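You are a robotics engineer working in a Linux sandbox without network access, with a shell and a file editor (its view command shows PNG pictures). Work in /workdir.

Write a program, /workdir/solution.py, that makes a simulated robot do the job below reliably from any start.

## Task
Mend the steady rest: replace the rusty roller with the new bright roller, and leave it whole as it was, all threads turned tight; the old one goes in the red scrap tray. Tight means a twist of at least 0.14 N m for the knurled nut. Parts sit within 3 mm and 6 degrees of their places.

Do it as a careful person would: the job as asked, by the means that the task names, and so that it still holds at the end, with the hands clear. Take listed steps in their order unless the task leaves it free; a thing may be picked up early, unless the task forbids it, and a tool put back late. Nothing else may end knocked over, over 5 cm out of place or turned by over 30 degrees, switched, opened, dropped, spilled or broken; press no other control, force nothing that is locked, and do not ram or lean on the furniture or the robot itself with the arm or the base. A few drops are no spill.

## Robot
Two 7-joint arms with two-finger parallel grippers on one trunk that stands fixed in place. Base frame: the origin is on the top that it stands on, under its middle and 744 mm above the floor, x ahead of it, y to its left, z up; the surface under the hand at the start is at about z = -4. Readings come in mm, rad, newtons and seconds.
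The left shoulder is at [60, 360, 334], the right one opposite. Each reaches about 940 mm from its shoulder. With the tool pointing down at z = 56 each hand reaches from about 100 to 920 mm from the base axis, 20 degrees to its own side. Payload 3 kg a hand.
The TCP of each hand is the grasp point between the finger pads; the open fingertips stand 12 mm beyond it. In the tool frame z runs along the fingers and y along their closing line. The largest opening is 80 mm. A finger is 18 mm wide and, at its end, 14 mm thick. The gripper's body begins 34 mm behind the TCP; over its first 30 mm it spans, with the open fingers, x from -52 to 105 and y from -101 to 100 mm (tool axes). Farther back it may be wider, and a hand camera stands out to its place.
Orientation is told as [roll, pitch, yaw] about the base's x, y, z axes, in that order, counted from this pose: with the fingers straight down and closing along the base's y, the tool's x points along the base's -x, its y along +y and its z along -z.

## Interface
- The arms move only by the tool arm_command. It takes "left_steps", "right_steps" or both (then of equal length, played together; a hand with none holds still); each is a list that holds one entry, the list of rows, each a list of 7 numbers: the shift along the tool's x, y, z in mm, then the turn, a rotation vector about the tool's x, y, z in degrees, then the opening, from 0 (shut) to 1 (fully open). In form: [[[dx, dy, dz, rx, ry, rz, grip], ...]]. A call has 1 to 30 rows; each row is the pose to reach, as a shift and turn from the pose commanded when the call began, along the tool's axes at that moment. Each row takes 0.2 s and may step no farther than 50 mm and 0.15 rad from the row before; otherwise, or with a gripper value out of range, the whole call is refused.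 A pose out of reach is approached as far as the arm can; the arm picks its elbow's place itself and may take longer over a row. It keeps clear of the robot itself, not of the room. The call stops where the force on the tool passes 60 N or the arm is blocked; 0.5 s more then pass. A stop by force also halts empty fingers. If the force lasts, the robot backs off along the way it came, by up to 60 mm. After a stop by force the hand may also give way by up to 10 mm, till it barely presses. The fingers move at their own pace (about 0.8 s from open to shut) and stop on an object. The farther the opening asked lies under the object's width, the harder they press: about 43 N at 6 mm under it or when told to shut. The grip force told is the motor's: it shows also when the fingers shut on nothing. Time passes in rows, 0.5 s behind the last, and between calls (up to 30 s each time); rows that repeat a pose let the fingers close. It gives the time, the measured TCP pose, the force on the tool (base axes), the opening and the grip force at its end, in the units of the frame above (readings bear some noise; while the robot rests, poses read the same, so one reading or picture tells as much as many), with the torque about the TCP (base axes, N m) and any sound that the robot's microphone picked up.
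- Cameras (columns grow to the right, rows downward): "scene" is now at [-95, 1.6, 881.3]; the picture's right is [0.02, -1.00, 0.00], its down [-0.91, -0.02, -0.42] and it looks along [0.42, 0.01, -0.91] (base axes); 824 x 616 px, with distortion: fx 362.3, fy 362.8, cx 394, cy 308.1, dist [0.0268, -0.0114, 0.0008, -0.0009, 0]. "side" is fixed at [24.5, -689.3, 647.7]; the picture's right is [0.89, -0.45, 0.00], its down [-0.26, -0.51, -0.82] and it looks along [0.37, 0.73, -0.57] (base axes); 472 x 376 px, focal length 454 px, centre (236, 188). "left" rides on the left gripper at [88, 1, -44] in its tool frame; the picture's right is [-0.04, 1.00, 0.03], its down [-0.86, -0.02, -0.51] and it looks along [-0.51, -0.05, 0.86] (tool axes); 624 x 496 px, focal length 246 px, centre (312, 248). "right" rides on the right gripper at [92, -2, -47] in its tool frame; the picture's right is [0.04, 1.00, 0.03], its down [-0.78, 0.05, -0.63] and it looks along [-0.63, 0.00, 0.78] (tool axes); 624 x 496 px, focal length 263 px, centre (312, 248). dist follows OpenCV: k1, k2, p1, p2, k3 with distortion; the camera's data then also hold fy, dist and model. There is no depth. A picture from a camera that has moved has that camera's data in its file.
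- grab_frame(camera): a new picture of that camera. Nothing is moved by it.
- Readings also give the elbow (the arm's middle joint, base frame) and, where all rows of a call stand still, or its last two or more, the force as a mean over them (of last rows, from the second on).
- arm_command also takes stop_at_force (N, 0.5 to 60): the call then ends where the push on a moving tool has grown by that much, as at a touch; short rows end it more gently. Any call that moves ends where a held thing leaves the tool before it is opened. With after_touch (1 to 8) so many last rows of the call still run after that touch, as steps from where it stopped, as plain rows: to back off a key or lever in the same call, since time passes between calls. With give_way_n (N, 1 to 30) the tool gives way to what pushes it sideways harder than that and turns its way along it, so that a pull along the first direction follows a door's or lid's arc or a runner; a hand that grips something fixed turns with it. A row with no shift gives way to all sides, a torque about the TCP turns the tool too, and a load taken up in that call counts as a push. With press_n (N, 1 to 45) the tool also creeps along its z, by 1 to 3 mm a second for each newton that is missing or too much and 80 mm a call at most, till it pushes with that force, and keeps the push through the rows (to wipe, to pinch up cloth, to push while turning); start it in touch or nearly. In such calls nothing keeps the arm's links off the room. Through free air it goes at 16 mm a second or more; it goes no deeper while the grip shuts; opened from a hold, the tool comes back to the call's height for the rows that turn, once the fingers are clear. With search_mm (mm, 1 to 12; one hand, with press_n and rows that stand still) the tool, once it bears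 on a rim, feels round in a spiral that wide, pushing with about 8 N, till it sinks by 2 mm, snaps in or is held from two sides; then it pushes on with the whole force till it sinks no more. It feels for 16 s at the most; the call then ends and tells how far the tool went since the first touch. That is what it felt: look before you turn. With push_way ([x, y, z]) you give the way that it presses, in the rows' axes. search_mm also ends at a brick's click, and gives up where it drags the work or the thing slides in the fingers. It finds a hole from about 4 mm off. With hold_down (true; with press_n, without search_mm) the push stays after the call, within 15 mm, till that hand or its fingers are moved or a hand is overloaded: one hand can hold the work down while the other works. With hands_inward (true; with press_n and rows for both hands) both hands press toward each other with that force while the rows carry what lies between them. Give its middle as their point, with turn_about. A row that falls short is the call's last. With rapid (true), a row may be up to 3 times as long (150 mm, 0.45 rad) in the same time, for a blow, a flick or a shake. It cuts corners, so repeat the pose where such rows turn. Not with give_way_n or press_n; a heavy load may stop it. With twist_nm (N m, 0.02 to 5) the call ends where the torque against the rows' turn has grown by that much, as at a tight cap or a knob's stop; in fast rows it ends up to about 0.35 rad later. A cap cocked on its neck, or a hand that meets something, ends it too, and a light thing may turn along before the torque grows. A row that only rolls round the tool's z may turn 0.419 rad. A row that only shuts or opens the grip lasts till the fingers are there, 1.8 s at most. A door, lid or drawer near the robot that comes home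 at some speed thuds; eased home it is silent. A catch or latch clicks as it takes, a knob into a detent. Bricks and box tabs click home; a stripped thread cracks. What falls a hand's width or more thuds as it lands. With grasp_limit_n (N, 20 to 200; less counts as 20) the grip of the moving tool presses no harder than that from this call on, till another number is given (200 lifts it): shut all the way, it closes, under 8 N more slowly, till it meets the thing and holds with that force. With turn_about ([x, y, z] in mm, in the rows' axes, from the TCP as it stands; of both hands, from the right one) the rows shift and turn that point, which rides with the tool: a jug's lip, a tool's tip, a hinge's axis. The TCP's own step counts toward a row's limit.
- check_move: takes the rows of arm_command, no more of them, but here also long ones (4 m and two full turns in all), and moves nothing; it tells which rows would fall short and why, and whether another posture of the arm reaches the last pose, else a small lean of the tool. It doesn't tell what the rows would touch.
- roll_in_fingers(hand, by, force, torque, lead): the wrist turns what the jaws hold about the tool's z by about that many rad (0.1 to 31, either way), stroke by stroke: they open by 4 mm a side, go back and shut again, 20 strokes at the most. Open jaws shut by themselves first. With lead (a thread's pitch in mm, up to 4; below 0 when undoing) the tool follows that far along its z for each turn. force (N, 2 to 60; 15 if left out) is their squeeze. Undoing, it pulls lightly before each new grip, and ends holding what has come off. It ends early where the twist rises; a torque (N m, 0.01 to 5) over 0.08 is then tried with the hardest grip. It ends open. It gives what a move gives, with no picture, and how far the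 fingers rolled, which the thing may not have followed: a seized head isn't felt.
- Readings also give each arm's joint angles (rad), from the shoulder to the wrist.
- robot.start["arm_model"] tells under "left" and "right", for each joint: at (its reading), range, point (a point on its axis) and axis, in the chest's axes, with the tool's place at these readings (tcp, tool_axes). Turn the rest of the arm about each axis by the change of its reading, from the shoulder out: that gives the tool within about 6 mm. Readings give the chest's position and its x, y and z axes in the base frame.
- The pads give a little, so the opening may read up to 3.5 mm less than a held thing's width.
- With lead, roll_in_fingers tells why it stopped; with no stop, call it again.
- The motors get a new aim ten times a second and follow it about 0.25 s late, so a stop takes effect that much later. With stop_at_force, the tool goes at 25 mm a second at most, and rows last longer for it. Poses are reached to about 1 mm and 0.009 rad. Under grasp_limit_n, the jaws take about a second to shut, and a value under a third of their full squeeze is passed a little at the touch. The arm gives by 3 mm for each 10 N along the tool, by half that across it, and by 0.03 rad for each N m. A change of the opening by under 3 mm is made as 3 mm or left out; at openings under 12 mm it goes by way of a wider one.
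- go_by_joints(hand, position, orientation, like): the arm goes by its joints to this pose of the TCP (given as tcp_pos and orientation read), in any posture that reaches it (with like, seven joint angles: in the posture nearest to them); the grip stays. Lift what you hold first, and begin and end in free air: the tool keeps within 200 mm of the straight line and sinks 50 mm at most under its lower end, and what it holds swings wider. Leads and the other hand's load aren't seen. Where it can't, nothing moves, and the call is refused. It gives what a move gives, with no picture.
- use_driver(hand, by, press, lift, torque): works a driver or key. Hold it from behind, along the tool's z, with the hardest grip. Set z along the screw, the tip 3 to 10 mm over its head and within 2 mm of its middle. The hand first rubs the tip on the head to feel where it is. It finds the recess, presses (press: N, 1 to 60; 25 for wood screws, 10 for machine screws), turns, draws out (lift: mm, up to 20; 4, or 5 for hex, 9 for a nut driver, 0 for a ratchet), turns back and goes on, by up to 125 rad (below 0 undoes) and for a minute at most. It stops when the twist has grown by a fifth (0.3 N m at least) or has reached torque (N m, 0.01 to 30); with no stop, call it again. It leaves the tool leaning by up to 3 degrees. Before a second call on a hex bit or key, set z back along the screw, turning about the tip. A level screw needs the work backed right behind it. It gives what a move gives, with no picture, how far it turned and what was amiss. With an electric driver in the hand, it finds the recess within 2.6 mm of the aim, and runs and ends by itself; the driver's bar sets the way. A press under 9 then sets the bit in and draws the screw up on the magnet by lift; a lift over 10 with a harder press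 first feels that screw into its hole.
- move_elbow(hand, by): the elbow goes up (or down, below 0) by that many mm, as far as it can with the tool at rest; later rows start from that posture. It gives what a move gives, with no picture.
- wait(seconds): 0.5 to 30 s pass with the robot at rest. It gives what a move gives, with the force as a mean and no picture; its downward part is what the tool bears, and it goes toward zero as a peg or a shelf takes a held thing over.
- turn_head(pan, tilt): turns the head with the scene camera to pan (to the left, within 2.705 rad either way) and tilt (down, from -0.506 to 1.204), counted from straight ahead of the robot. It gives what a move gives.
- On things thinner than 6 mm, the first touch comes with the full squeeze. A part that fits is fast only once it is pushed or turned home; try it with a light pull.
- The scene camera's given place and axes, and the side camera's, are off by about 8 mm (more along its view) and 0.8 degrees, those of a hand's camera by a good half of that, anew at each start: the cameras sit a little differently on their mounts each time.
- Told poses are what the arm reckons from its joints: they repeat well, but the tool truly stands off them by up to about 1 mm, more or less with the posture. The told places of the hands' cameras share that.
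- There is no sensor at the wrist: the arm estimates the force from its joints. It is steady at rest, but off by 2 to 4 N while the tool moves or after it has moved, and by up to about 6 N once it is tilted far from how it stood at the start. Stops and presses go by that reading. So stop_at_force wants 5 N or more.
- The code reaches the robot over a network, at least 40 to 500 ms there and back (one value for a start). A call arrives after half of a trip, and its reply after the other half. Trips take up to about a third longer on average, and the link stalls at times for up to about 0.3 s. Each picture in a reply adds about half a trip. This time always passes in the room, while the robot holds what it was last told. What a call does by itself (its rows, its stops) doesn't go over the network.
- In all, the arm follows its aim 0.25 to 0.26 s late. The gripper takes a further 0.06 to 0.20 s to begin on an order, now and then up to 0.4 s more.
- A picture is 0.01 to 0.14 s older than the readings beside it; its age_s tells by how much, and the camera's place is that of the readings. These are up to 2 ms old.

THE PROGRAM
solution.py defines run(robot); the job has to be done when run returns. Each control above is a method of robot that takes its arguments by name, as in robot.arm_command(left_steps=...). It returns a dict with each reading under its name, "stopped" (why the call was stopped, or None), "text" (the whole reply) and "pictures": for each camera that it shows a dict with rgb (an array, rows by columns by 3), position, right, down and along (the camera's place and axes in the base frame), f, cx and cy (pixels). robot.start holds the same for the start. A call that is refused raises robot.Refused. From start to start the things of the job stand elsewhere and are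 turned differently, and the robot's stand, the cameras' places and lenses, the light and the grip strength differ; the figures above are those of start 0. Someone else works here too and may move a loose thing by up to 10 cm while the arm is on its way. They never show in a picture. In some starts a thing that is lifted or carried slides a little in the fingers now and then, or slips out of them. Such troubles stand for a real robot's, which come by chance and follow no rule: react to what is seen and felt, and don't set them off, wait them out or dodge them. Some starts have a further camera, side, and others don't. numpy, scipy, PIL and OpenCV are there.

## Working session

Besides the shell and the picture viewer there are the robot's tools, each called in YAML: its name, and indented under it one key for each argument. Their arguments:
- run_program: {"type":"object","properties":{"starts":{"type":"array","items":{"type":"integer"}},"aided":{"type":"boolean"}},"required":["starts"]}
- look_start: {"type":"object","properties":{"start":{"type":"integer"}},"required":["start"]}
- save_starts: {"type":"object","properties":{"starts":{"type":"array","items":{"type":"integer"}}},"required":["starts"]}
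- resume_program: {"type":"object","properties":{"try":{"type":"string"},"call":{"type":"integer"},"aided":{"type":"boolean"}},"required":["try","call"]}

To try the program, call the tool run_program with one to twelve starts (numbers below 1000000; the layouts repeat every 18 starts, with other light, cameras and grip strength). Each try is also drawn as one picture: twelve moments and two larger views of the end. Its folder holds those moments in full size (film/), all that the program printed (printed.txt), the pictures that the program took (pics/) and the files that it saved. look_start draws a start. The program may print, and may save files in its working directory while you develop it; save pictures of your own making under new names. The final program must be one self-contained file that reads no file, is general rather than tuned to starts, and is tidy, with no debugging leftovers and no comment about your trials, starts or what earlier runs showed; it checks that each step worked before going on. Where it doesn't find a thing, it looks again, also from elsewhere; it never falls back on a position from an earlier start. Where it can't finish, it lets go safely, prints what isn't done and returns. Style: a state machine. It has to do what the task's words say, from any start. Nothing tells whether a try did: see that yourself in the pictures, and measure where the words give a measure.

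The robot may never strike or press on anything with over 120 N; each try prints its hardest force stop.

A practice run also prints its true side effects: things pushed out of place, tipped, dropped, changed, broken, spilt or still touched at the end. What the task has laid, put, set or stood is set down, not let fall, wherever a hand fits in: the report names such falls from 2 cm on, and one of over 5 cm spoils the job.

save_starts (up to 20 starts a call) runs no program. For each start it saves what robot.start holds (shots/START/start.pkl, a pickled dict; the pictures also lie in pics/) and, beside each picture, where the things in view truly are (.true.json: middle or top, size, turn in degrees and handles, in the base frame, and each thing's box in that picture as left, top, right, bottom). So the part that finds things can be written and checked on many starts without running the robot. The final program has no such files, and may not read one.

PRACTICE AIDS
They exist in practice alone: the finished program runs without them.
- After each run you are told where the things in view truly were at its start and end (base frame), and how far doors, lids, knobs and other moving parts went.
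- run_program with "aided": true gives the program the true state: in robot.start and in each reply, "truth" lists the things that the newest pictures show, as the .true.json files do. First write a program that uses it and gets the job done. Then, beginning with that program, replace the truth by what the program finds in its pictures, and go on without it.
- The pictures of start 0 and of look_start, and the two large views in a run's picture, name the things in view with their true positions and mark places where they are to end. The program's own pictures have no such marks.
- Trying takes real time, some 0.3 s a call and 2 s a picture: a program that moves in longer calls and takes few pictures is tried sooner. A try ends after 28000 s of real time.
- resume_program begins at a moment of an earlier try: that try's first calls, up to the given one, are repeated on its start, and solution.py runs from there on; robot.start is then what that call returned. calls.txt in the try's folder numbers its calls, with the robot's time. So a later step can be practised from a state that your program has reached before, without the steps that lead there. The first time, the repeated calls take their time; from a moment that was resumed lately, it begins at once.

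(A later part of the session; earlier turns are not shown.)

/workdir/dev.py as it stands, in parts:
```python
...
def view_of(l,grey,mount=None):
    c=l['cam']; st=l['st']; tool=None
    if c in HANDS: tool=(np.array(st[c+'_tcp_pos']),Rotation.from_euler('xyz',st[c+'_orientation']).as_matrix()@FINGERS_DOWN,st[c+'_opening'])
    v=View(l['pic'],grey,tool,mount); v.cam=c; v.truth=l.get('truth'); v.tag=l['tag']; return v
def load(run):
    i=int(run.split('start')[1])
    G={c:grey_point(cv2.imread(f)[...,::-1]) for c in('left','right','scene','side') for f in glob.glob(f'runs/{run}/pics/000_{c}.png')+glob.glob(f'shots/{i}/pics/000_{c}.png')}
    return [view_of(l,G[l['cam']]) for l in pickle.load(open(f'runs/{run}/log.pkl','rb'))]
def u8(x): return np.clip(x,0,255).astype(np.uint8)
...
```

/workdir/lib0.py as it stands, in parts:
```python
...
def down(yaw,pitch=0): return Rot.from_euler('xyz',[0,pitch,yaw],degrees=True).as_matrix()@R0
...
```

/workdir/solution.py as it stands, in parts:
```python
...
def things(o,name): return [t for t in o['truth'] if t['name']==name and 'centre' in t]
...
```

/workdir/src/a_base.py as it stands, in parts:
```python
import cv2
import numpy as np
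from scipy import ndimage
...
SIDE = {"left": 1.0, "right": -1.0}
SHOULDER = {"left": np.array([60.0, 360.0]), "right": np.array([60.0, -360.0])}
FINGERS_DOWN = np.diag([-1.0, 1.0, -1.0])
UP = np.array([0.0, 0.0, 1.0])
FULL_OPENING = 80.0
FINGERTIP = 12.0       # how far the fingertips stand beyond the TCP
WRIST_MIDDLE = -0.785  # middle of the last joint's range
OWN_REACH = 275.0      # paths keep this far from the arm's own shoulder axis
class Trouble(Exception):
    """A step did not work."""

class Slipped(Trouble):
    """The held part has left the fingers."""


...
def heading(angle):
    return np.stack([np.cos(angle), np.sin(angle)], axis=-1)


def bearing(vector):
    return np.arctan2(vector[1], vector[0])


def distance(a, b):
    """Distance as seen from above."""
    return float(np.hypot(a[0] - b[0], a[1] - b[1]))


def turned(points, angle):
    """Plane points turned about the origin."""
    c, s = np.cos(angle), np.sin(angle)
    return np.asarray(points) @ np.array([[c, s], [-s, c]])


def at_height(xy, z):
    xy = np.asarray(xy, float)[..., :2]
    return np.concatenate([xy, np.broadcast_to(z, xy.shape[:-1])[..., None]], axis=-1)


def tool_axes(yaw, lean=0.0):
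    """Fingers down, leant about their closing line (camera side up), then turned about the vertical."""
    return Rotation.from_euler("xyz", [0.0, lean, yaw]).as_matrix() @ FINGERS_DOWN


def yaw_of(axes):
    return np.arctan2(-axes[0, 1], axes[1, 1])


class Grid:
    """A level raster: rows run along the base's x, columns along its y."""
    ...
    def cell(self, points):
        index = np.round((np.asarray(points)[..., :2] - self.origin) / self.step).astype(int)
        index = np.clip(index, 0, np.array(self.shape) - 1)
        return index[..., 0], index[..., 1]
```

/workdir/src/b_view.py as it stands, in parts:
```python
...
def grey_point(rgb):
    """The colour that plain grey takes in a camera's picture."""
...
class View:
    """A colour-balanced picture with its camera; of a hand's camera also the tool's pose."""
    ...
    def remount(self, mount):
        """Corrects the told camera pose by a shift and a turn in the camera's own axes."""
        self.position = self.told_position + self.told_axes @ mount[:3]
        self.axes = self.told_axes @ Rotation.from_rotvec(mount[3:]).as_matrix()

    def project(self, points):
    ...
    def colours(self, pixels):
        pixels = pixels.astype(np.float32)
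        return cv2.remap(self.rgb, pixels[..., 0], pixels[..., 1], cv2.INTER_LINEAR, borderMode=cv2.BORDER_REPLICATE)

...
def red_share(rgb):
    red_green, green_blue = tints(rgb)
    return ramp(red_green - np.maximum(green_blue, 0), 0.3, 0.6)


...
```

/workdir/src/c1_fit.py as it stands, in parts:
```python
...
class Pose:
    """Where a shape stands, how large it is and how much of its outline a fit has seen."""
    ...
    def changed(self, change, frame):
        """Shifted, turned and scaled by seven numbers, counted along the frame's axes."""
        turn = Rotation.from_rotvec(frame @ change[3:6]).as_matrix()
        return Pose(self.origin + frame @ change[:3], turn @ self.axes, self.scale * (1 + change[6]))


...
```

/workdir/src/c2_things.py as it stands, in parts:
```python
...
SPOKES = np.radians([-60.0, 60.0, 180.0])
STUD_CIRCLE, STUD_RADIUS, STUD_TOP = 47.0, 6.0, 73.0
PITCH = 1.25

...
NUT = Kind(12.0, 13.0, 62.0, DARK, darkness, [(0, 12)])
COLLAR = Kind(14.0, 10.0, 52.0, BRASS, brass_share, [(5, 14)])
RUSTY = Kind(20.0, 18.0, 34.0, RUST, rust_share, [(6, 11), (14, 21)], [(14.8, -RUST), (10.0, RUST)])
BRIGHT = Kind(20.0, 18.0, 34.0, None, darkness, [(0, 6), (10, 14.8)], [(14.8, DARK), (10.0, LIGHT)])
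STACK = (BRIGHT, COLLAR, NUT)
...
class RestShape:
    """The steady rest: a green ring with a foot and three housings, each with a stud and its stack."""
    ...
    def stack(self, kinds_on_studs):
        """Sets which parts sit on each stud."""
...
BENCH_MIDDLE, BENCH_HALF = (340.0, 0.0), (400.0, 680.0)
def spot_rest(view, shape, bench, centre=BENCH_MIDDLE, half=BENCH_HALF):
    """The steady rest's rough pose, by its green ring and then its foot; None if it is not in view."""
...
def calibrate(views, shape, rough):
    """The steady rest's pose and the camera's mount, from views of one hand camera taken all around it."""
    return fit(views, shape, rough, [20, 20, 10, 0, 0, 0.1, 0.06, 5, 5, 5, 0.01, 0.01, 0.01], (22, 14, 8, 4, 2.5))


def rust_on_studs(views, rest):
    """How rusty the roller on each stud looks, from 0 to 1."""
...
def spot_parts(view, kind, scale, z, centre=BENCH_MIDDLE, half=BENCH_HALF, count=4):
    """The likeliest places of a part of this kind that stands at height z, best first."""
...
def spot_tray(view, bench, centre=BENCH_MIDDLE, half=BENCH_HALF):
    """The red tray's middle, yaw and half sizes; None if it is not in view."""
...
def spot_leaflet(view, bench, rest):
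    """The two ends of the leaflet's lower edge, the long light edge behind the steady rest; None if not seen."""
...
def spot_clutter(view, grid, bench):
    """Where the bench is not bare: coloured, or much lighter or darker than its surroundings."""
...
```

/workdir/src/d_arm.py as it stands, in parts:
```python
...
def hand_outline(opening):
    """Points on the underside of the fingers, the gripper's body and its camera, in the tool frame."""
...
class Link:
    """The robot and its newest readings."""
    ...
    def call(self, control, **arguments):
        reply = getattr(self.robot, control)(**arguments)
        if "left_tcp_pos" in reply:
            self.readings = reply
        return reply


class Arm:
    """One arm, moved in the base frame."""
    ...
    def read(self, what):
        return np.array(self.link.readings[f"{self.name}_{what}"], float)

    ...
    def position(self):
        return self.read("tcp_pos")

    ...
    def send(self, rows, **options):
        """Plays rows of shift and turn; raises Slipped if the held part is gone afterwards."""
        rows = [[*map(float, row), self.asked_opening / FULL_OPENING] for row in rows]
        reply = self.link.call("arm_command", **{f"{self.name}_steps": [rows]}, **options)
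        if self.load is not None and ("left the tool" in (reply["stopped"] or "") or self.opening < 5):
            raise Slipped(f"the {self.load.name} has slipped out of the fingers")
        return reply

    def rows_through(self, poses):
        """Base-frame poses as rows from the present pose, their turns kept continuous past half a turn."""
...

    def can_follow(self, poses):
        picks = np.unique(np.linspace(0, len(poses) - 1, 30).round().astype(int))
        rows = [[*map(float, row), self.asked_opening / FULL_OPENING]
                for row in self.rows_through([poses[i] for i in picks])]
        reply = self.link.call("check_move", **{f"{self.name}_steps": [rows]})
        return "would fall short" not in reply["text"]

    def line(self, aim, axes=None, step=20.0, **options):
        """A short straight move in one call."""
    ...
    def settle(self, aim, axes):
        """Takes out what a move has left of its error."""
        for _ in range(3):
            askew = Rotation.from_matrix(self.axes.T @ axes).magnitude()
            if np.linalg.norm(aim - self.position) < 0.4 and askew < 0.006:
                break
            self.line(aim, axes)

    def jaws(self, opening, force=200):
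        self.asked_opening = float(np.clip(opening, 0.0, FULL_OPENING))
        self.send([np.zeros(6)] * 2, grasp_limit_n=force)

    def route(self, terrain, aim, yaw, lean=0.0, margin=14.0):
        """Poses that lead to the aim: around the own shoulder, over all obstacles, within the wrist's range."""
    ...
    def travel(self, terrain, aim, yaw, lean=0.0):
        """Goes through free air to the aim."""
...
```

```bash
cd /workdir
python3 - <<'EOF'
s=open('src/a_base.py').read()
s=s.replace("import cv2\n","from enum import Enum, auto\n\nimport cv2\n")
open('src/a_base.py','w').write(s)
s=open('src/c1_fit.py').read()
s=s.rstrip('\n')+'''


def fit_near(view, shape, guess, spread, frame=np.eye(3)):
    """The best of several fits to one view, begun at the guess and at points around it."""
    spread = np.pad(np.array(spread, float), (0, 7 - len(spread)))
    starts = [np.zeros(7)] + [sign * shift * np.eye(7)[axis] for shift in np.arange(3.0, 25.0, 3.0)
                              for axis in range(3) for sign in (1, -1) if shift <= 1.5 * spread[axis]]
    best = Pose(guess.origin, guess.axes, guess.scale)
    for start in starts:
        pose = fit([view], shape, guess.changed(start, frame), spread, frame=frame)[0]
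        best = max(best, pose, key=lambda option: option.support)
        if best.support > 0.92:
            break
    return best


'''
open('src/c1_fit.py','w').write(s)
EOF
git init -q . 2>/dev/null; mv src/d_arm.py src/d1_arm.py
cat > src/d2_bench.py <<'EOF'
# ---------------------------------------------------------------- what stands on the bench

TRAY_FLOOR, TRAY_RIM = 4.0, 32.0
LEAFLET_SLOPE, LEAFLET_TOP = 1.4, 300.0
LOW_THINGS = 45.0  # apart from the studs and the leaflet, nothing on the bench is higher
AROUND = heading(np.linspace(0, 2 * np.pi, 8, endpoint=False))


class Place(Enum):
    STUD = "on its stud"
    CAUGHT = "caught above its seat"
    LOOSE = "lying loose"
    HAND = "in the hand"
    TRAY = "in the scrap tray"
    LOST = "not found"


class Part:
    def __init__(self, name, kind, place, goal):
        self.name, self.kind, self.place, self.goal = name, kind, place, goal
        self.pose = None  # as last seen


class Bench:
    """What is known of the things on the bench."""

    def __init__(self):
        self.shape = RestShape()
        self.rest = self.tray = self.leaflet = None
        self.worn = None  # which stud had the rusty roller
        self.old = Part("rusty roller", RUSTY, Place.STUD, Place.TRAY)
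        self.new = Part("new roller", BRIGHT, Place.LOST, Place.STUD)
        self.collar = Part("collar", COLLAR, Place.STUD, Place.STUD)
        self.nut = Part("nut", NUT, Place.STUD, Place.STUD)
        self.parts = (self.old, self.new, self.collar, self.nut)
        self.grid = Grid(BENCH_MIDDLE, BENCH_HALF, 4.0)
        self.clutter = np.zeros(self.grid.shape, bool)

    @property
    def level(self):
        return 0.0 if self.rest is None else self.rest.origin[2]

    @property
    def scale(self):
        return self.rest.scale

    def stacked(self):
        """The parts on the worn stud, from the bottom up."""
        return [part for part in self.parts if part.place in (Place.STUD, Place.CAUGHT)]

    def on_stud(self, height, stud=None):
        """The pose of a part at this height on a stud, by default on the worn one."""
        spoke = SPOKES[self.worn if stud is None else stud]
        return Pose(self.rest.place(at_height(STUD_CIRCLE * heading(spoke), height)), scale=self.scale)

    def outside_tray(self, xy):
        """How far points lie outside the tray's rim; below 0 inside it."""
        middle, yaw, half = self.tray
        return np.max(np.abs(turned(xy[..., :2] - middle, -yaw)) - half, axis=-1)

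    def leaflet_heights(self, xy, pad):
        first, last = self.leaflet
        along, before = np.moveaxis(turned(xy - (first + last) / 2, -bearing(last - first)), -1, 0)
        wide = np.abs(along) < distance(first, last) / 2 + 2 * pad
        return wide * np.clip(LEAFLET_SLOPE * (pad - before), 0, LEAFLET_TOP)

    def heights(self, xy, but=None):
        """How high the things at these points stand over the bench."""
        local = turned(xy - self.rest.origin[:2], -self.rest.yaw) / self.scale
        layers = [self.scale * self.shape.heights[self.shape.grid.cell(local)], self.leaflet_heights(xy, 6.0),
                  TRAY_RIM * (np.abs(self.outside_tray(xy) + 2) < 5)]
        layers += [(part.pose.origin[2] - self.level + self.scale * part.kind.height)
                   * (np.linalg.norm(xy - part.pose.origin[:2], axis=-1) < self.scale * part.kind.radius)
                   for part in self.parts if part.place in (Place.LOOSE, Place.TRAY) and part is not but]
        return np.max(layers, axis=0)

    def has_room(self, points, pad, but=None):
        """Whether the points keep this far from all things."""
        return np.all(points[:, 2:] > self.level + self.heights(points[:, None, :2] + pad * AROUND, but))

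    def clearance(self, points):
        """How far the lowest of the points is above the free air in which the hands travel."""
        if self.leaflet is None:
            return points[:, 2].min() - LEAFLET_TOP
        over_studs = np.linalg.norm(points[:, :2] - self.rest.origin[:2], axis=1) < 85 * self.scale
        tops = np.where(over_studs, self.scale * (STUD_TOP + 6), LOW_THINGS)
        return np.min(points[:, 2] - self.level - np.maximum(tops, self.leaflet_heights(points[:, :2], 12.0)))

    def in_the_open(self, view, part, pose):
        """Whether a part could be seen there, with nothing between it and the camera."""
        top = pose.place([0, 0, part.kind.height])
        ray = top + np.linspace(0, 1, 200)[:, None] * (view.position - top)
        return self.has_room(ray, 0.0, part)

    def free_spots(self, shoulder):
        """Bare places near the worn stud where a part can wait, best first."""
        xy = self.grid.xy
        taken = (self.heights(xy) > 0) | (self.outside_tray(xy) < 0)
        taken |= np.linalg.norm(xy - self.rest.origin[:2], axis=-1) < 125 * self.scale
        room, bare = (self.grid.step * ndimage.distance_transform_edt(~mask) for mask in (taken, self.clutter))
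        cost = np.linalg.norm(xy - self.on_stud(0).origin[:2], axis=-1)
        cost += 20 * np.maximum(70 - room, 0) + 5 * np.maximum(35 - bare, 0) + 5 * np.maximum(170 - xy[..., 0], 0)
        cost += 5 * np.maximum(np.linalg.norm(xy - shoulder, axis=-1) - 650, 0)
        for axis in SHOULDER.values():
            cost += 8 * np.maximum(320 - np.linalg.norm(xy - axis, axis=-1), 0)
        lowest = cost == ndimage.minimum_filter(cost, 15)
        return xy[lowest][np.argsort(cost[lowest])[:4]]


EOF
cat > src/e_job.py <<'EOF'
# ---------------------------------------------------------------- the job

SEEN = 0.72          # share of an outline that has to be found to believe a fit
TIGHT = 0.22         # twist (N m) that a nut has to bear; the task asks for 0.14
SIDE_GAP = 7.0       # room between each open finger and the part
MOST_SETBACKS = 14
HEAD_LOOKS = [(0.0, 1.15), (0.45, 1.1), (-0.45, 1.1), (0.0, 0.9)]
LEANS = (0.0, 0.18, 0.36, 0.54)


class State(Enum):
    SURVEY = auto()
    MEASURE = auto()
    CHOOSE = auto()
    SEARCH = auto()
    UNSCREW = auto()
    PICK_UP = auto()
    LAY_ASIDE = auto()
    SCRAP = auto()
    FIT = auto()
    TIGHTEN = auto()
    FINISH = auto()
    DONE = auto()


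class Job:
    """The state machine. Each state's method does one step, checks it and returns the next state."""

    def __init__(self, robot):
        self.link = Link(robot)
        self.arms = [Arm(self.link, "right"), Arm(self.link, "left")]  # in the order of preference
        self.arm = self.arms[0]
        self.greys = {name: grey_point(picture["rgb"]) for name, picture in robot.start["pictures"].items()}
        self.mounts = {}
        self.bench = Bench()
        self.part = None         # the part being worked on
        self.hold = None         # the held part's pose in the tool frame
        self.loose_nuts = []     # the studs whose nuts are not yet known to be tight
        self.setbacks = 0

    def run(self):
        state = State.SURVEY
        while state is not State.DONE:
            try:
                state = getattr(self, state.name.lower())()
            except (Trouble, self.link.robot.Refused) as trouble:
                print(f"{state.name}: {trouble}")
                state = self.after_setback(trouble)

    def after_setback(self, trouble):
        if isinstance(trouble, Slipped):
            self.part.place, self.arm.load = Place.LOST, None
            self.part.pose = Pose(at_height(self.arm.position, self.bench.level))
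        self.setbacks += 1
        if self.setbacks > MOST_SETBACKS:
            return State.FINISH
        return State.SURVEY if self.bench.worn is None else State.CHOOSE

    # ------------------------------------------------------------ looking

    def picture(self, camera, tool=None):
        picture = self.link.call("grab_frame", camera=camera)["pictures"][camera]
        return View(picture, self.greys[camera], tool, self.mounts.get(camera))

    def look(self):
        return self.picture(self.arm.name, (self.arm.position, self.arm.axes, self.arm.opening))

    def overviews(self):
        """Pictures of the whole bench with the arms out of the way, each with the head turned differently."""
        for arm in self.arms:
            self.park(arm)
        for pan, tilt in HEAD_LOOKS:
            self.link.call("turn_head", pan=pan, tilt=tilt)
            yield self.picture("scene")

    def spot(self, what, finder):
        for view in self.overviews():
            found = finder(view)
            if found is not None:
                return found
        raise Trouble(f"the {what} is not to be seen")

    def spot_rest_again(self):
        bench = self.bench
        rough = self.spot("steady rest", lambda view: spot_rest(view, bench.shape, bench.level))
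        bench.rest = Pose(rough.origin, rough.axes, bench.scale)

    def calibrate_hand(self):
        """Looks at the steady rest from all round, which tells its pose and how the hand's camera sits."""
        arm, bench = self.arm, self.bench
        arm.jaws(FULL_OPENING)
        views, middle = [], bench.rest.origin[:2]
        for twist, lean, height in ((-1.2, 0, 170), (0.2, 0.4, 130), (1.6, 0, 120), (2.7, 0.4, 150), (0.8, 0, 200)):
            yaw = bearing(middle - SHOULDER[arm.name]) - SIDE[arm.name] * twist
            aim = at_height(middle + (30 + 60 * lean) * heading(yaw), height)
            if arm.can_follow(arm.route(bench, aim, yaw, lean)):
                arm.travel(bench, aim, yaw, lean)
                views.append(self.look())
        rest, mount = calibrate(views, bench.shape, bench.rest) if len(views) > 2 else (None, None)
        if rest is None or rest.support < 0.8:
            self.spot_rest_again()
            raise Trouble("the views of the steady rest do not agree")
        bench.rest, self.mounts[arm.name] = rest, mount
        return views

    def track_rest(self, view):
        bench = self.bench
        rest = fit([view], bench.shape, bench.rest, [3, 3, 0, 0, 0, 0.03], (12, 6, 4, 2.5))[0]
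        if rest.support < 0.55:
            self.spot_rest_again()
            self.hover(bench.rest.origin + 170 * UP, arms=[self.arm], calibrated=False)
            bench.rest = fit([self.look()], bench.shape, bench.rest, [15, 15, 0, 0, 0, 0.1], (22, 14, 8, 4, 2.5))[0]
            raise Trouble("the steady rest was not where it had been")
        bench.rest = rest

    def see_loose(self, view, centre, half):
        """The part's pose if this view shows it lying within half of the centre, else None."""
        bench, part = self.bench, self.part
        guesses = spot_parts(view, part.kind, bench.scale, bench.level, centre, half, count=12)
        poses = []
        for guess in [guess for guess in guesses if bench.in_the_open(view, part, guess)][:4]:
            guess.origin[2] += TRAY_FLOOR * (bench.outside_tray(guess.origin) < 0)
            poses.append(fit_near(view, part.kind, guess, [4, 4]))
        return max((pose for pose in poses if pose.support > SEEN), key=lambda pose: pose.support, default=None)

    def see_on_stud(self, view, kind, stud=None):
        """The pose of a part of this kind if the view shows it on the stud, at whatever height, else None."""
        poses = [fit([view], kind, self.bench.on_stud(height, stud), [0.3, 0.3, 3])[0]
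                 for height in np.arange(kind.seat, STUD_TOP + 1, 2.5)]
        return max((pose for pose in poses if pose.support > 0.6), key=lambda pose: pose.support, default=None)

    def see_hold(self, view):
        """Measures how the part sits in the fingers."""
        tcp, axes, _ = view.tool
        guess = Pose(tcp + axes @ self.hold.origin, axes @ self.hold.axes, self.bench.scale)
        pose = fit_near(view, self.part.kind, guess, [0.7, 0.7, 5, 0, 0.1], axes)
        if pose.support > SEEN:
            self.hold = Pose((pose.origin - tcp) @ axes, axes.T @ pose.axes)
        return pose.support > SEEN

    # ------------------------------------------------------------ moving

    def park(self, arm):
        aim = np.array([300.0, 640.0 * SIDE[arm.name], 330.0])
        if np.linalg.norm(arm.position - aim) > 20:
            arm.travel(self.bench, aim, 0.3 * SIDE[arm.name])

    def take_arm(self, arm):
        if arm is not self.arm:
            self.park(self.arm)
            self.arm = arm

    def yaws_with_room(self, arm, target, opening, lean):
        """The yaws at which the hand has room at the target, the roomiest and most natural first."""
        outline, costs = hand_outline(opening), {}
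        outline = outline[np.linalg.norm(outline[:, :2], axis=1) > 18]
        for twist in np.radians(np.arange(-90, 166, 15)):
            yaw = bearing(target[:2] - SHOULDER[arm.name]) - SIDE[arm.name] * twist
            points = target + outline @ tool_axes(yaw, lean).T
            room = sum(self.bench.has_room(points, pad, self.part) for pad in (2.0, 6.0, 10.0))
            if self.bench.has_room(points, 2.0, self.part):
                costs[yaw] = abs(twist) - room
        return sorted(costs, key=costs.get)

    def hover(self, target, opening=FULL_OPENING, above=0.0, leans=(0.0,), arms=None, calibrated=True):
        """Brings a hand over the target so that it can go straight down to it. Returns the tool's axes."""
        arms = arms or ([self.arm] if self.arm.load else self.arms)
        for lean in leans:
            for arm in arms:
                if not 235 - 330 * np.sin(lean) < distance(target, SHOULDER[arm.name]) < 800:
                    continue
                yaws = self.yaws_with_room(arm, target, opening, lean)
                for yaw in yaws[:2] + yaws[3:12:4]:
                    self.take_arm(arm)
                    axes, aim = tool_axes(yaw, lean), target + above * UP
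                    way = arm.route(self.bench, aim, yaw, lean)
                    if arm.can_follow(way, [(target, axes), (aim + 20 * UP, axes)]):
                        if calibrated and arm.name not in self.mounts:
                            self.calibrate_hand()
                        arm.travel(self.bench, aim, yaw, lean)
                        return axes
        raise OutOfReach(f"no hand gets to {np.round(target)}")

    def hover_over_stud(self, kind, stud=None):
        seat = self.bench.on_stud(kind.seat, stud)
        above = self.bench.scale * (STUD_TOP - kind.seat) + 24
        return self.hover(self.grip_point(kind, seat), self.wide(kind), above, arms=[self.arm])

    def wide(self, kind):
        return 2 * (self.bench.scale * kind.radius + SIDE_GAP)

    def grip_point(self, kind, pose, axes=FINGERS_DOWN):
        """Where the TCP holds a part, with the fingertips just short of its underside."""
        height = self.bench.scale * kind.height
        lowest = FINGERTIP * abs(axes[2, 2]) + 9 * abs(axes[2, 0])
        grip = max(lowest + 1.8, height - 1)
        return at_height(pose.origin - (grip - height / 2) * axes[:, 2], pose.origin[2] + grip)

    def lower(self, aim, axes, force=8.0):
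        """Lines up over the aim and goes straight down until there or until a touch. Returns how far short it is."""
        self.arm.settle(at_height(aim, self.arm.position[2]), axes)
        if self.arm.position[2] - aim[2] > 14:
            if self.arm.line(aim + 10 * UP, axes, step=4.0, stop_at_force=force)["stopped"]:
                return self.arm.position[2] - aim[2]
        self.arm.line(aim, axes, step=1.5, stop_at_force=force)
        return self.arm.position[2] - aim[2]

    def lift(self, height):
        """Goes straight up until the TCP is this high over the bench, without tugging at anything."""
        aim = at_height(self.arm.position, self.bench.level + height)
        if aim[2] > self.arm.position[2]:
            self.arm.line(aim, step=5.0, stop_at_force=14.0)
        return self.arm.position[2] > aim[2] - 5

    def begin_hold(self, pose):
        arm, part = self.arm, self.part
        if abs(arm.opening + 1 - 2 * self.bench.scale * part.kind.radius) > 3.5:
            arm.jaws(self.wide(part.kind))
            part.place = Place.LOST
            raise Trouble(f"the fingers did not close on the {part.name}")
        self.hold = Pose((pose.origin - arm.position) @ arm.axes, arm.axes.T @ pose.axes)
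        arm.load, part.place = part, Place.HAND

    def let_go(self, place):
        arm, part = self.arm, self.part
        part.pose = Pose(arm.position + arm.axes @ self.hold.origin, scale=self.bench.scale)
        arm.load, part.place = None, place
        arm.jaws(self.wide(part.kind))

    def resting_point(self, floor, axes):
        """Where the TCP is when the held part rests on this point of a level surface."""
        rim = self.bench.scale * self.part.kind.radius * np.linalg.norm((axes @ self.hold.axes)[:2, 2])
        return floor + rim * UP - axes @ self.hold.origin

    def set_down(self, floor, axes):
        """Lowers the held part until it bears on the surface, and lets go."""
        short = self.lower(self.resting_point(floor, axes) - 5 * UP, axes, force=6.0)
        if short > 12:
            raise Trouble(f"something is in the way under the {self.part.name}")
        self.arm.line(self.arm.position + 1.0 * UP)
        self.let_go(Place.LOOSE)
        self.part.pose.origin[2] = floor[2]
        self.lift(70)

    def reach_nut(self, stud):
        """Puts the open fingers round the nut on a stud. Returns how far the nut is above its seat."""
        arm, bench = self.arm, self.bench
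        seat = bench.on_stud(NUT.seat, stud)
        if np.linalg.norm(arm.position - self.grip_point(NUT, seat)) > 16:
            self.hover_over_stud(NUT, stud)
            self.track_rest(self.look())
        arm.jaws(self.wide(NUT))
        axes = tool_axes(yaw_of(arm.axes))
        for _ in range(3):
            nut = self.see_on_stud(self.look(), NUT, stud)
            if nut is None:
                if stud == bench.worn:
                    bench.nut.place, bench.nut.pose = Place.LOST, seat
                break
            aim = self.grip_point(NUT, nut)
            near = arm.position[2] - aim[2] < 8
            if self.lower(aim, axes) > 2.5:
                break
            if near:
                return nut.origin[2] - seat.origin[2]
        self.lift(bench.scale * STUD_TOP + 40)
        raise Trouble("the fingers did not get round the nut")

    def roll(self, by, torque):
        """Turns the nut stroke by stroke. Returns why that stopped."""
        lead = float(np.sign(by) * PITCH * self.bench.scale)
        reply = self.link.call("roll_in_fingers", hand=self.arm.name, by=by, force=30, torque=torque, lead=lead)
        self.arm.asked_opening = self.arm.opening
        return reply["stopped"] or ""

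    def bears_twist(self):
        """Twists the nut clockwise with the hardest grip. Returns whether it stood up to the full twist."""
        arm = self.arm
        room = WRIST_HALF_RANGE + SIDE[arm.name] * (arm.read("joint angles")[6] - WRIST_MIDDLE)
        if room < 1.0:
            arm.line(arm.position, tool_axes(yaw_of(arm.axes) + 1.0))
        arm.jaws(0)
        arm.send([[0, 0, 0, 0, 0, 1.0 * (i + 1)] for i in range(30)], twist_nm=TIGHT + 0.08)
        twist = arm.read("wrist_torque")[2]
        arm.jaws(self.wide(NUT))
        return twist - arm.read("wrist_torque")[2] >= TIGHT

    # ------------------------------------------------------------ states

    def survey(self):
        """Finds the steady rest, the tray and the leaflet with the head's camera."""
        bench = self.bench
        for view in self.overviews():
            rest, tray = spot_rest(view, bench.shape, bench.level), spot_tray(view, bench.level)
            leaflet = None if rest is None else spot_leaflet(view, bench.level, rest)
            if tray is not None and leaflet is not None:
                bench.rest, bench.tray, bench.leaflet = rest, tray, leaflet
                self.overview = view
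                return State.MEASURE
        raise Trouble("the steady rest, the tray or the leaflet is not to be seen")

    def measure(self):
        """Measures the steady rest from close by, finds its rusty roller and corrects the head's camera."""
        bench, view = self.bench, self.overview
        rust = rust_on_studs(self.calibrate_hand(), bench.rest)
        if rust.max() < 2 * np.median(rust) + 0.08:
            raise Trouble("no roller looks rusty")
        error = bench.rest.origin - spot_rest(view, bench.shape, bench.level).origin
        self.mounts["scene"] = np.concatenate([error @ view.told_axes, np.zeros(3)])
        view.remount(self.mounts["scene"])
        bench.tray, bench.leaflet = spot_tray(view, bench.level), bench.leaflet + error[:2]
        bench.clutter = spot_clutter(view, bench.grid, bench.level)
        bench.worn = int(rust.argmax())
        bench.shape.stack([() if stud == bench.worn else STACK for stud in range(3)])
        self.loose_nuts = [(bench.worn + i) % 3 for i in range(3)]
        return State.CHOOSE

    def choose(self):
        """Picks the next step from where the parts are."""
        bench = self.bench
        if self.arm.load:
            if bench.old.place is not Place.TRAY:
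                return State.SCRAP if self.part is bench.old else State.LAY_ASIDE
            return State.FIT
        lost = [part for part in bench.parts if part.place is Place.LOST]
        waiting = [part for part in bench.parts if part.place is not part.goal]
        if lost:
            self.part = lost[0]
            return State.SEARCH
        if bench.old in bench.stacked():
            self.part = bench.stacked()[-1]
            return State.UNSCREW if self.part is bench.nut else State.PICK_UP
        if waiting:
            self.part = waiting[0]
            return State.PICK_UP
        self.part = bench.nut
        return State.TIGHTEN if self.loose_nuts else State.FINISH

    def places_to_search(self):
        bench, part = self.bench, self.part
        if part.pose is not None:
            yield part.pose.origin
        for view in itertools.chain([self.overview] if part.pose is None else [], itertools.islice(self.overviews(), 2)):
            guesses = spot_parts(view, part.kind, bench.scale, bench.level, count=30)
            yield from [guess.origin for guess in guesses if bench.in_the_open(view, part, guess)][:3]
        yield from bench.rest.origin[:2] + 230 * AROUND

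    def search(self):
        """Looks for a part: on the stud, where it was last, where the head's camera suggests, and all around."""
        bench, part = self.bench, self.part
        self.arm.jaws(max(self.arm.opening, self.wide(part.kind)))
        if part.pose is not None and distance(part.pose.origin, bench.on_stud(0).origin) < 40:
            self.hover_over_stud(part.kind)
            view = self.look()
            self.track_rest(view)
            pose = self.see_on_stud(view, part.kind)
            if pose is not None:
                seated = part is bench.nut or pose.origin[2] < bench.on_stud(part.kind.seat).origin[2] + 2
                part.pose, part.place = pose, Place.STUD if seated else Place.CAUGHT
                return State.CHOOSE
        for place in self.places_to_search():
            try:
                self.hover(at_height(place, bench.level + 125), leans=LEANS)
            except OutOfReach:
                continue
            pose = self.see_loose(self.look(), place, 160)
            if pose is not None:
                scrapped = part is bench.old and bench.outside_tray(pose.origin) < -15
                part.pose, part.place = pose, Place.TRAY if scrapped else Place.LOOSE
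                return State.CHOOSE
        self.setbacks += MOST_SETBACKS // 2
        raise Trouble(f"the {part.name} is not to be found")

    def unscrew(self):
        """Turns the nut off its thread and lifts it off the stud."""
        bench = self.bench
        for _ in range(8):
            self.reach_nut(bench.worn)
            if "come off" in self.roll(-31.0, 0.6):
                self.arm.jaws(0)
                self.begin_hold(Pose(self.arm.position - 15 * UP))
                if self.lift(bench.scale * STUD_TOP + 30):
                    return State.CHOOSE
                self.let_go(Place.STUD)
        raise Trouble("the nut does not come off")

    def pick_up(self):
        """Takes the part off the stud or up from where it lies, looking at it again on the way down."""
        bench, part = self.bench, self.part
        if part.place is Place.LOOSE:
            axes = self.hover(self.grip_point(part.kind, part.pose) + 2 * UP, self.wide(part.kind), 60, LEANS)
        else:
            axes = self.hover_over_stud(part.kind)
        self.arm.jaws(self.wide(part.kind))
        view = self.look()
        if part.place is Place.LOOSE:
            pose = self.see_loose(view, part.pose.origin, 20) or self.see_loose(view, part.pose.origin, 130)
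            if pose is not None and distance(pose.origin, part.pose.origin) > 8:
                part.pose = pose
                raise Trouble(f"the {part.name} has moved")
        else:
            self.track_rest(view)
            part.pose = bench.on_stud(part.kind.seat)
            pose = self.see_on_stud(view, part.kind)
        if pose is not None and self.lower(self.grip_point(part.kind, pose, axes), axes) < 2.5:
            pose = fit_near(self.look(), part.kind, pose, [2, 2])
            if pose.support > 0.5:
                self.arm.settle(self.grip_point(part.kind, pose, axes), axes)
                self.arm.jaws(0)
                was = part.place
                self.begin_hold(pose)
                if self.lift(45 if was is Place.LOOSE else bench.scale * STUD_TOP + 30):
                    return State.CHOOSE
                self.let_go(was)
        part.place = Place.LOST
        raise Trouble(f"the {part.name} could not be taken")

    def lay_aside(self):
        """Sets the held part down, level, on a bare place."""
        bench, part = self.bench, self.part
        self.see_hold(self.look())
        lean = float(np.clip(np.arcsin(self.hold.axes[0, 2]), -0.15, 0.6))
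        for spot in bench.free_spots(SHOULDER[self.arm.name]):
            floor = at_height(spot, bench.level)
            try:
                axes = self.hover(floor + 18 * UP, self.wide(part.kind), 50, [lean if abs(lean) > 0.05 else 0.0])
            except OutOfReach:
                continue
            bench.clutter |= np.linalg.norm(bench.grid.xy - spot, axis=-1) < 20
            self.set_down(floor, axes)
            return State.CHOOSE
        raise Trouble(f"there is no place for the {part.name}")

    def scrap(self):
        """Sets the rusty roller down in the middle of the tray."""
        bench, part = self.bench, self.part
        floor = at_height(bench.tray[0], bench.level + TRAY_FLOOR)
        try:
            axes = self.hover(floor + 22 * UP, self.wide(part.kind), 130, LEANS[:3])
        except OutOfReach:
            self.arms.sort(key=lambda arm: arm is self.arm)
            self.setbacks += 1
            return State.LAY_ASIDE
        bench.tray = spot_tray(self.look(), bench.level, floor, 200) or self.spot_tray_again()
        if distance(bench.tray[0], floor) > 20:
            raise Trouble("the tray has moved")
        floor = at_height(bench.tray[0], floor[2])
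        self.arm.line(floor + 70 * UP, axes)
        view = self.look()
        if red_share(view.colours(view.project(floor + at_height(25 * AROUND[None], 0.0)))).min() < 0.3:
            raise Trouble("the tray is not under the hand")
        self.set_down(floor, axes)
        pose = fit_near(self.look(), part.kind, part.pose, [6, 6])
        if pose.support < 0.5:
            part.place = Place.LOST
            raise Trouble("the rusty roller is not seen in the tray")
        part.pose, part.place = pose, Place.TRAY
        return State.CHOOSE

    def spot_tray_again(self):
        self.bench.tray = self.spot("tray", lambda view: spot_tray(view, self.bench.level))
        raise Trouble("the tray has moved")

    def fit(self):
        """Puts the held part over the stud and down to its seat, or the nut down to the start of its thread."""
        arm, bench, part = self.arm, self.bench, self.part
        if self.hold.tilt > 0.1:
            return State.LAY_ASIDE
        axes = self.hover_over_stud(part.kind)
        view = self.look()
        self.track_rest(view)
        if not self.see_hold(view) or self.hold.tilt > 0.1:
            self.setbacks += 1
            return State.LAY_ASIDE
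        seat = bench.on_stud(THREAD_START if part is bench.nut else part.kind.seat).origin
        aim = seat - axes @ self.hold.origin
        short = self.lower(aim - 3 * UP, axes, force=6.0) - 3
        for _ in range(3):
            if short < 1.0:
                break
            arm.send([np.zeros(6)] * 15, press_n=12, search_mm=3)
            short = arm.position[2] - aim[2]
        if short > 1.0:
            self.lift(bench.scale * STUD_TOP + 30)
            raise Trouble(f"the {part.name} does not go down the stud")
        if part is bench.nut:
            arm.send([np.zeros(6)] * 8, press_n=6)
            arm.load, part.place = None, Place.STUD
            self.roll(31.0, TIGHT)
            return State.CHOOSE
        self.let_go(Place.LOST)
        return State.CHOOSE

    def tighten(self):
        """Runs the next nut down until it is on its seat and bears the full twist."""
        stud = self.loose_nuts[0]
        for _ in range(8):
            proud = self.reach_nut(stud)
            if proud < 1.5 and (self.bears_twist() or self.bears_twist()):
                self.loose_nuts.remove(stud)
                self.lift(self.bench.scale * STUD_TOP + 30)
                return State.CHOOSE
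            self.roll(31.0, TIGHT)
        raise Trouble("a nut does not turn tight")

    def finish(self):
        """Lets go, takes the hands clear and tells what is not done."""
        steps = [self.lay_aside] if self.arm.load else []
        for step in steps + [lambda arm=arm: self.park(arm) for arm in self.arms]:
            try:
                step()
            except (Trouble, self.link.robot.Refused) as trouble:
                print(f"FINISH: {trouble}")
                self.arm.load = None
        open_points = [f"the {part.name} is {part.place.value}" for part in self.bench.parts if part.place is not part.goal]
        if self.loose_nuts:
            open_points.append(f"{len(self.loose_nuts)} of the nuts are not known to be tight")
        print("Not done: " + "; ".join(open_points) if open_points else "The steady rest is mended.")
        return State.DONE


def run(robot):
    Job(robot).run()
EOF
python3 - <<'EOF'
s=open('src/a_base.py').read()
s=s.replace("from enum import","import itertools\nfrom enum import")
s=s.replace("WRIST_MIDDLE = -0.785  # middle of the last joint's range","WRIST_MIDDLE, WRIST_HALF_RANGE = -0.785, 2.86  # of the last joint")
s=s.replace('''class Slipped(Trouble):''','''class OutOfReach(Trouble):
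    """No hand can get there."""


class Slipped(Trouble):''')
open('src/a_base.py','w').write(s)
s=open('src/c2_things.py').read()
s=s.replace("PITCH = 1.25","THREAD_START, PITCH = 70.0, 1.25")
open('src/c2_things.py','w').write(s)
s=open('src/d1_arm.py').read()
s=s.replace('''    def can_follow(self, poses):
        picks = np.unique(np.linspace(0, len(poses) - 1, 30).round().astype(int))
        rows = [[*map(float, row), self.asked_opening / FULL_OPENING]
                for row in self.rows_through([poses[i] for i in picks])]''','''    def can_follow(self, way, then=()):
        """Whether the arm can go along the way, and then through a few more poses."""
        picks = np.unique(np.linspace(0, len(way) - 1, 30 - len(then)).round().astype(int))
        rows = [[*map(float, row), self.asked_opening / FULL_OPENING]
                for row in self.rows_through([*(way[i] for i in picks), *then])]''')
open('src/d1_arm.py','w').write(s)
EOF
cat > src/z_dev.py <<'EOF'


# ---- dev logging
import pickle, traceback, sys, time as _time
_LOG=[]; _F=[None]
def _w(*a):
    _F[0].write(' '.join(str(np.round(x,2).tolist()) if isinstance(x,(np.ndarray,float)) else str(x) for x in a)+'\n'); _F[0].flush()
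def _ps(p): return 'None' if p is None else f'{np.round(p.origin,1).tolist()} sup{p.support:.2f} tilt{np.degrees(p.tilt):.1f}'
_call=Link.call
def _logged(self,control,**kw):
    self.n=getattr(self,'n',0)+1
    o=_call(self,control,**kw); job=_F[1]
    if control=='grab_frame':
        c=kw['camera']; p=dict(o['pictures'][c]); p['png']=cv2.imencode('.png',p.pop('rgb'))[1]
        b=job.bench
        _LOG.append(dict(tag=sys._getframe(3).f_code.co_name,cam=c,pic=p,st={k:v for k,v in self.readings.items() if k not in('pictures','truth','text')},truth=o.get('truth'),mount=job.mounts.get(c),grey=job.greys[c],
            rest=None if b.rest is None else (b.rest.origin,b.rest.yaw,b.rest.scale),part=job.part and job.part.name,tray=b.tray,leaflet=b.leaflet))
        _w(f'  #{self.n} pic',len(_LOG)-1,c)
    elif control=='check_move':
        if 'would fall short' in o['text']: _w(f'  #{self.n} check short',list(kw)[0])
    elif control!='turn_head':
        h=kw.get('hand') or ('left' if 'left_steps' in kw else 'right' if 'right_steps' in kw else job.arm.name)
        ex=[l[:150] for l in o['text'].split('\n') if not l.startswith(('left','right','chest','head','time_s'))]
        _w(f'  #{self.n}',sys._getframe(2).f_code.co_name,h[0],'t%.0f'%o['time_s'],o[h+'_tcp_pos'],o[h+'_orientation'],'F',o[h+'_force'],'Tz',o[h+'_wrist_torque'][2],'op',o[h+'_opening'],{k:round(v,2) for k,v in kw.items() if isinstance(v,(int,float))},ex or '')
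    return o
Link.call=_logged
def _trace(name,fmt):
    f=getattr(Job,name)
    def g(self,*a,**k):
        if fmt is None: _w('==',name.upper(),self.part and self.part.name,'real %.0f'%(_time.time()-_F[2]))
        try: r=f(self,*a,**k)
        except Trouble as e:
            if fmt is None: _w('!! ',type(e).__name__,e)
            raise
        if fmt: _w('   >',name,fmt(self,r))
        return r
    setattr(Job,name,g)
for _s in State:
    if _s.name not in('DONE','CHOOSE'): _trace(_s.name.lower(),None)
_trace('calibrate_hand',lambda j,r:f'{_ps(j.bench.rest)} s{j.bench.scale:.3f} mount{np.round(j.mounts[j.arm.name],3).tolist()} rust{np.round(rust_on_studs(r,j.bench.rest),2)}')
_trace('track_rest',lambda j,r:f'{_ps(j.bench.rest)} yaw{np.degrees(j.bench.rest.yaw):.1f} stud{np.round(j.bench.on_stud(0).origin,1).tolist()}')
_trace('see_loose',lambda j,r:_ps(r)); _trace('see_on_stud',lambda j,r:_ps(r)); _trace('see_hold',lambda j,r:f'{r} {_ps(j.hold)}')
_trace('reach_nut',lambda j,r:f'{r:.2f}'); _trace('bears_twist',lambda j,r:r); _trace('lower',lambda j,r:f'{r:.1f}')
def run(robot):
    _F[0]=open('trace.txt','w'); job=Job(robot); _F.append(job); _F.append(_time.time())
    try: job.run()
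    except Exception: print(traceback.format_exc()[-900:])
    finally: pickle.dump(_LOG,open('log.pkl','wb'))
EOF
cat > build.sh <<'EOF'
#!/bin/bash
cd /workdir; cat src/0_doc.txt src/[a-e]*.py > ${OUT:-solution.py}
[ "$1" = dev ] && cat src/z_dev.py >> ${OUT:-solution.py}
python3 -m py_compile ${OUT:-solution.py} && wc -l ${OUT:-solution.py}
EOF
cat > src/0_doc.txt <<'EOF'
"""Mends the steady rest: swaps its rusty roller for the new one and turns all its nuts tight.

The head's camera finds the things roughly. A hand's camera is calibrated on the steady rest itself and then
measures each part by its outline. A state machine takes the nut, the collar and the rusty roller off the stud,
sets the rusty roller in the scrap tray and stacks the new roller, the collar and the nut. After each step it
chooses the next one from where the parts are, so a part that was moved or dropped is looked for and taken again.
"""
EOF
chmod +x build.sh; ./build.sh dev; python3 -m pyflakes solution.py 2>&1 | head
python3 - <<'EOF'
s=open('dev.py').read()
s=s.replace("""    v=View(l['pic'],grey,tool,mount);""","""    if 'png' in l['pic']: l['pic']['rgb']=cv2.imdecode(l['pic']['png'],1)
    v=View(l['pic'],grey,tool,l.get('mount')); v.log=l;""")
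s=s.replace("view_of(l,G[l['cam']])","view_of(l,l['grey'] if 'grey' in l else G[l['cam']])")
open('dev.py','w').write(s)
EOF
```

```text
1366 solution.py
python3.13: No module named pyflakes
```

run_program:
  starts: [0,1,2]

```text
start 0: the program ran to its end; ended at 402 s after 268 calls; force stops 0; side effects: none; picture: runs/013_start0/film.png
truly, at the start (base frame, mm): bright roller middle [277.0, 40.0, 43.0], turned -87.0 degrees; thrust collar middle [277.0, 40.0, 58.0], turned -87.0 degrees; bright roller middle [481.0, 302.0, 6.0], turned -124.0 degrees; thrust collar middle [356.0, 1.0, 58.0], turned -87.0 degrees; bright roller middle [351.0, 88.0, 43.0], turned -87.0 degrees; thrust collar middle [351.0, 88.0, 58.0], turned -87.0 degrees; knurled nut middle [277.0, 40.0, 70.0], turned -87.0 degrees; knurled nut middle [356.0, 1.0, 71.0], turned -140.0 degrees; knurled nut middle [351.0, 88.0, 70.0], turned -87.0 degrees; rusty roller middle [356.0, 1.0, 43.0], turned -87.0 degrees; red scrap tray top [257.0, -222.0, 0.0], turned -71.0 degrees; leaflet middle [632.0, 194.0, 131.0], turned -91.0 degrees; oilstone middle [624.0, -400.0, 17.0], turned -53.0 degrees; red scrap tray middle [257.0, -222.0, 11.0], turned -71.0 degrees; steady rest middle [325.0, 43.0, 36.0], turned -87.0 degrees
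truly, at the end (base frame, mm): bright roller middle [277.0, 40.0, 43.0], turned -87.0 degrees; thrust collar middle [277.0, 40.0, 58.0], turned -87.0 degrees; bright roller middle [481.0, 302.0, 6.0], turned -124.0 degrees; thrust collar middle [484.0, -92.0, 2.0], turned -105.0 degrees; bright roller middle [351.0, 88.0, 43.0], turned -87.0 degrees; thrust collar middle [351.0, 88.0, 58.0], turned -87.0 degrees; knurled nut middle [277.0, 40.0, 70.0], turned -87.0 degrees; knurled nut middle [372.0, -157.0, 3.0], turned 21.0 degrees; knurled nut middle [351.0, 88.0, 70.0], turned -87.0 degrees; rusty roller middle [456.0, -172.0, 6.0], turned -113.0 degrees; red scrap tray top [257.0, -222.0, 0.0], turned -71.0 degrees
SCRAP: the tray is not under the hand
SCRAP: the tray is not under the hand
SCRAP: the tray is not under the hand
SCRAP: the tray is not under the hand
SCRAP: the tray is not under the hand
SCRAP: the tray is not under the hand
SCRAP: the tray is not under the hand
SCRAP: the tray is not under the hand
SCRAP: the tray is not under the hand
SCRAP: the tray is not under the hand
SCRAP: the tray is not under the hand
SCRAP: the tray is not under the hand
SCRAP: the tray is not under the hand
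SCRAP: the tray is not under the hand
SCRAP: the tray is not under the hand
Not done: the rusty roller is lying loose; the new roller is lying loose; the collar is lying loose; the nut is lying loose; 3 of the nuts are not known to be tight

start 1: the program ran to its end; ended at 815 s after 420 calls; force stops 7, the hardest at 130 N; side effects: none; picture: runs/013_start1/film.png
truly, at the start (base frame, mm): bright roller middle [311.0, 64.0, 38.0], turned -101.0 degrees; thrust collar middle [311.0, 64.0, 51.0], turned -101.0 degrees; bright roller middle [323.0, 262.0, 6.0], turned 26.0 degrees; thrust collar middle [369.0, 13.0, 51.0], turned -101.0 degrees; bright roller middle [385.0, 89.0, 38.0], turned -101.0 degrees; thrust collar middle [385.0, 89.0, 51.0], turned -101.0 degrees; knurled nut middle [311.0, 64.0, 63.0], turned -101.0 degrees; knurled nut middle [369.0, 13.0, 63.0], turned 71.0 degrees; knurled nut middle [385.0, 89.0, 63.0], turned -101.0 degrees; rusty roller middle [369.0, 13.0, 38.0], turned -101.0 degrees; red scrap tray top [315.0, -237.0, 1.0], turned -101.0 degrees; leaflet middle [648.0, 104.0, 141.0], turned -95.0 degrees; steady rest middle [352.0, 56.0, 32.0], turned -101.0 degrees; red scrap tray middle [315.0, -237.0, 11.0], turned -101.0 degrees; marker pen middle [719.0, 531.0, 6.0], turned -78.0 degrees; oilstone middle [678.0, -497.0, 9.0], turned -50.0 degrees
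truly, at the end (base frame, mm): bright roller middle [312.0, 64.0, 38.0], turned -101.0 degrees; thrust collar middle [312.0, 64.0, 51.0], turned -101.0 degrees; bright roller middle [370.0, 12.0, 38.0], turned 25.0 degrees; thrust collar middle [370.0, 13.0, 51.0], turned -105.0 degrees; bright roller middle [385.0, 89.0, 38.0], turned -101.0 degrees; thrust collar middle [385.0, 89.0, 51.0], turned -101.0 degrees; knurled nut middle [312.0, 64.0, 63.0], turned -101.0 degrees; knurled nut middle [370.0, 13.0, 63.0], turned 82.0 degrees; knurled nut middle [385.0, 89.0, 63.0], turned -101.0 degrees; rusty roller middle [315.0, -238.0, 9.0], turned -145.0 degrees; red scrap tray top [315.0, -237.0, 1.0], turned -101.0 degrees
MEASURE: the views of the steady rest do not agree
MEASURE: the views of the steady rest do not agree
MEASURE: the views of the steady rest do not agree
MEASURE: the views of the steady rest do not agree
UNSCREW: the fingers did not get round the nut
UNSCREW: the fingers did not get round the nut
PICK_UP: the rusty roller has slipped out of the fingers
TIGHTEN: the fingers did not get round the nut
TIGHTEN: the fingers did not get round the nut
SEARCH: the right hand did not get to [ 740. -621.  122.]
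SEARCH: the right hand did not get to [ 740. -518.  122.]
TIGHTEN: the fingers did not get round the nut
TIGHTEN: the fingers did not get round the nut
TIGHTEN: the fingers did not get round the nut
TIGHTEN: the fingers did not get round the nut
Not done: the nut is not found; 3 of the nuts are not known to be tight

start 2: the program ran to its end; ended at 850 s after 535 calls; force stops 0; side effects: none; picture: runs/013_start2/film.png
truly, at the start (base frame, mm): bright roller middle [207.0, 0.0, 39.0], turned -88.0 degrees; thrust collar middle [207.0, 0.0, 54.0], turned -88.0 degrees; bright roller middle [164.0, 143.0, 3.0], turned 95.0 degrees; thrust collar middle [284.0, -42.0, 54.0], turned -88.0 degrees; bright roller middle [281.0, 45.0, 39.0], turned -88.0 degrees; thrust collar middle [281.0, 45.0, 54.0], turned -88.0 degrees; knurled nut middle [207.0, 0.0, 67.0], turned -88.0 degrees; knurled nut middle [284.0, -42.0, 68.0], turned 100.0 degrees; knurled nut middle [281.0, 45.0, 67.0], turned -88.0 degrees; rusty roller middle [284.0, -42.0, 39.0], turned -88.0 degrees; red scrap tray top [218.0, -314.0, -2.0], turned -90.0 degrees; leaflet middle [563.0, 1.0, 126.0], turned -84.0 degrees; oilstone middle [571.0, -456.0, 4.0], turned -49.0 degrees; steady rest middle [254.0, 1.0, 32.0], turned -88.0 degrees; marker pen middle [505.0, 399.0, 2.0], turned -95.0 degrees; red scrap tray middle [218.0, -314.0, 9.0], turned -90.0 degrees
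truly, at the end (base frame, mm): bright roller middle [207.0, 0.0, 39.0], turned -88.0 degrees; thrust collar middle [207.0, 0.0, 54.0], turned -88.0 degrees; bright roller middle [164.0, 143.0, 3.0], turned 95.0 degrees; thrust collar middle [348.0, -220.0, -1.0], turned -117.0 degrees; bright roller middle [281.0, 45.0, 39.0], turned -88.0 degrees; thrust collar middle [281.0, 45.0, 54.0], turned -88.0 degrees; knurled nut middle [207.0, 0.0, 67.0], turned -88.0 degrees; knurled nut middle [401.0, -157.0, 0.0], turned -105.0 degrees; knurled nut middle [281.0, 45.0, 67.0], turned -88.0 degrees; rusty roller middle [402.0, 268.0, 3.0], turned -138.0 degrees; red scrap tray top [218.0, -314.0, -2.0], turned -90.0 degrees
UNSCREW: the fingers did not get round the nut
SEARCH: the nut is not to be found
PICK_UP: the rusty roller has slipped out of the fingers
LAY_ASIDE: the rusty roller has slipped out of the fingers
PICK_UP: the rusty roller has slipped out of the fingers
Not done: the rusty roller is not found; the new roller is lying loose; the collar is lying loose; the nut is lying loose; 3 of the nuts are not known to be tight
```

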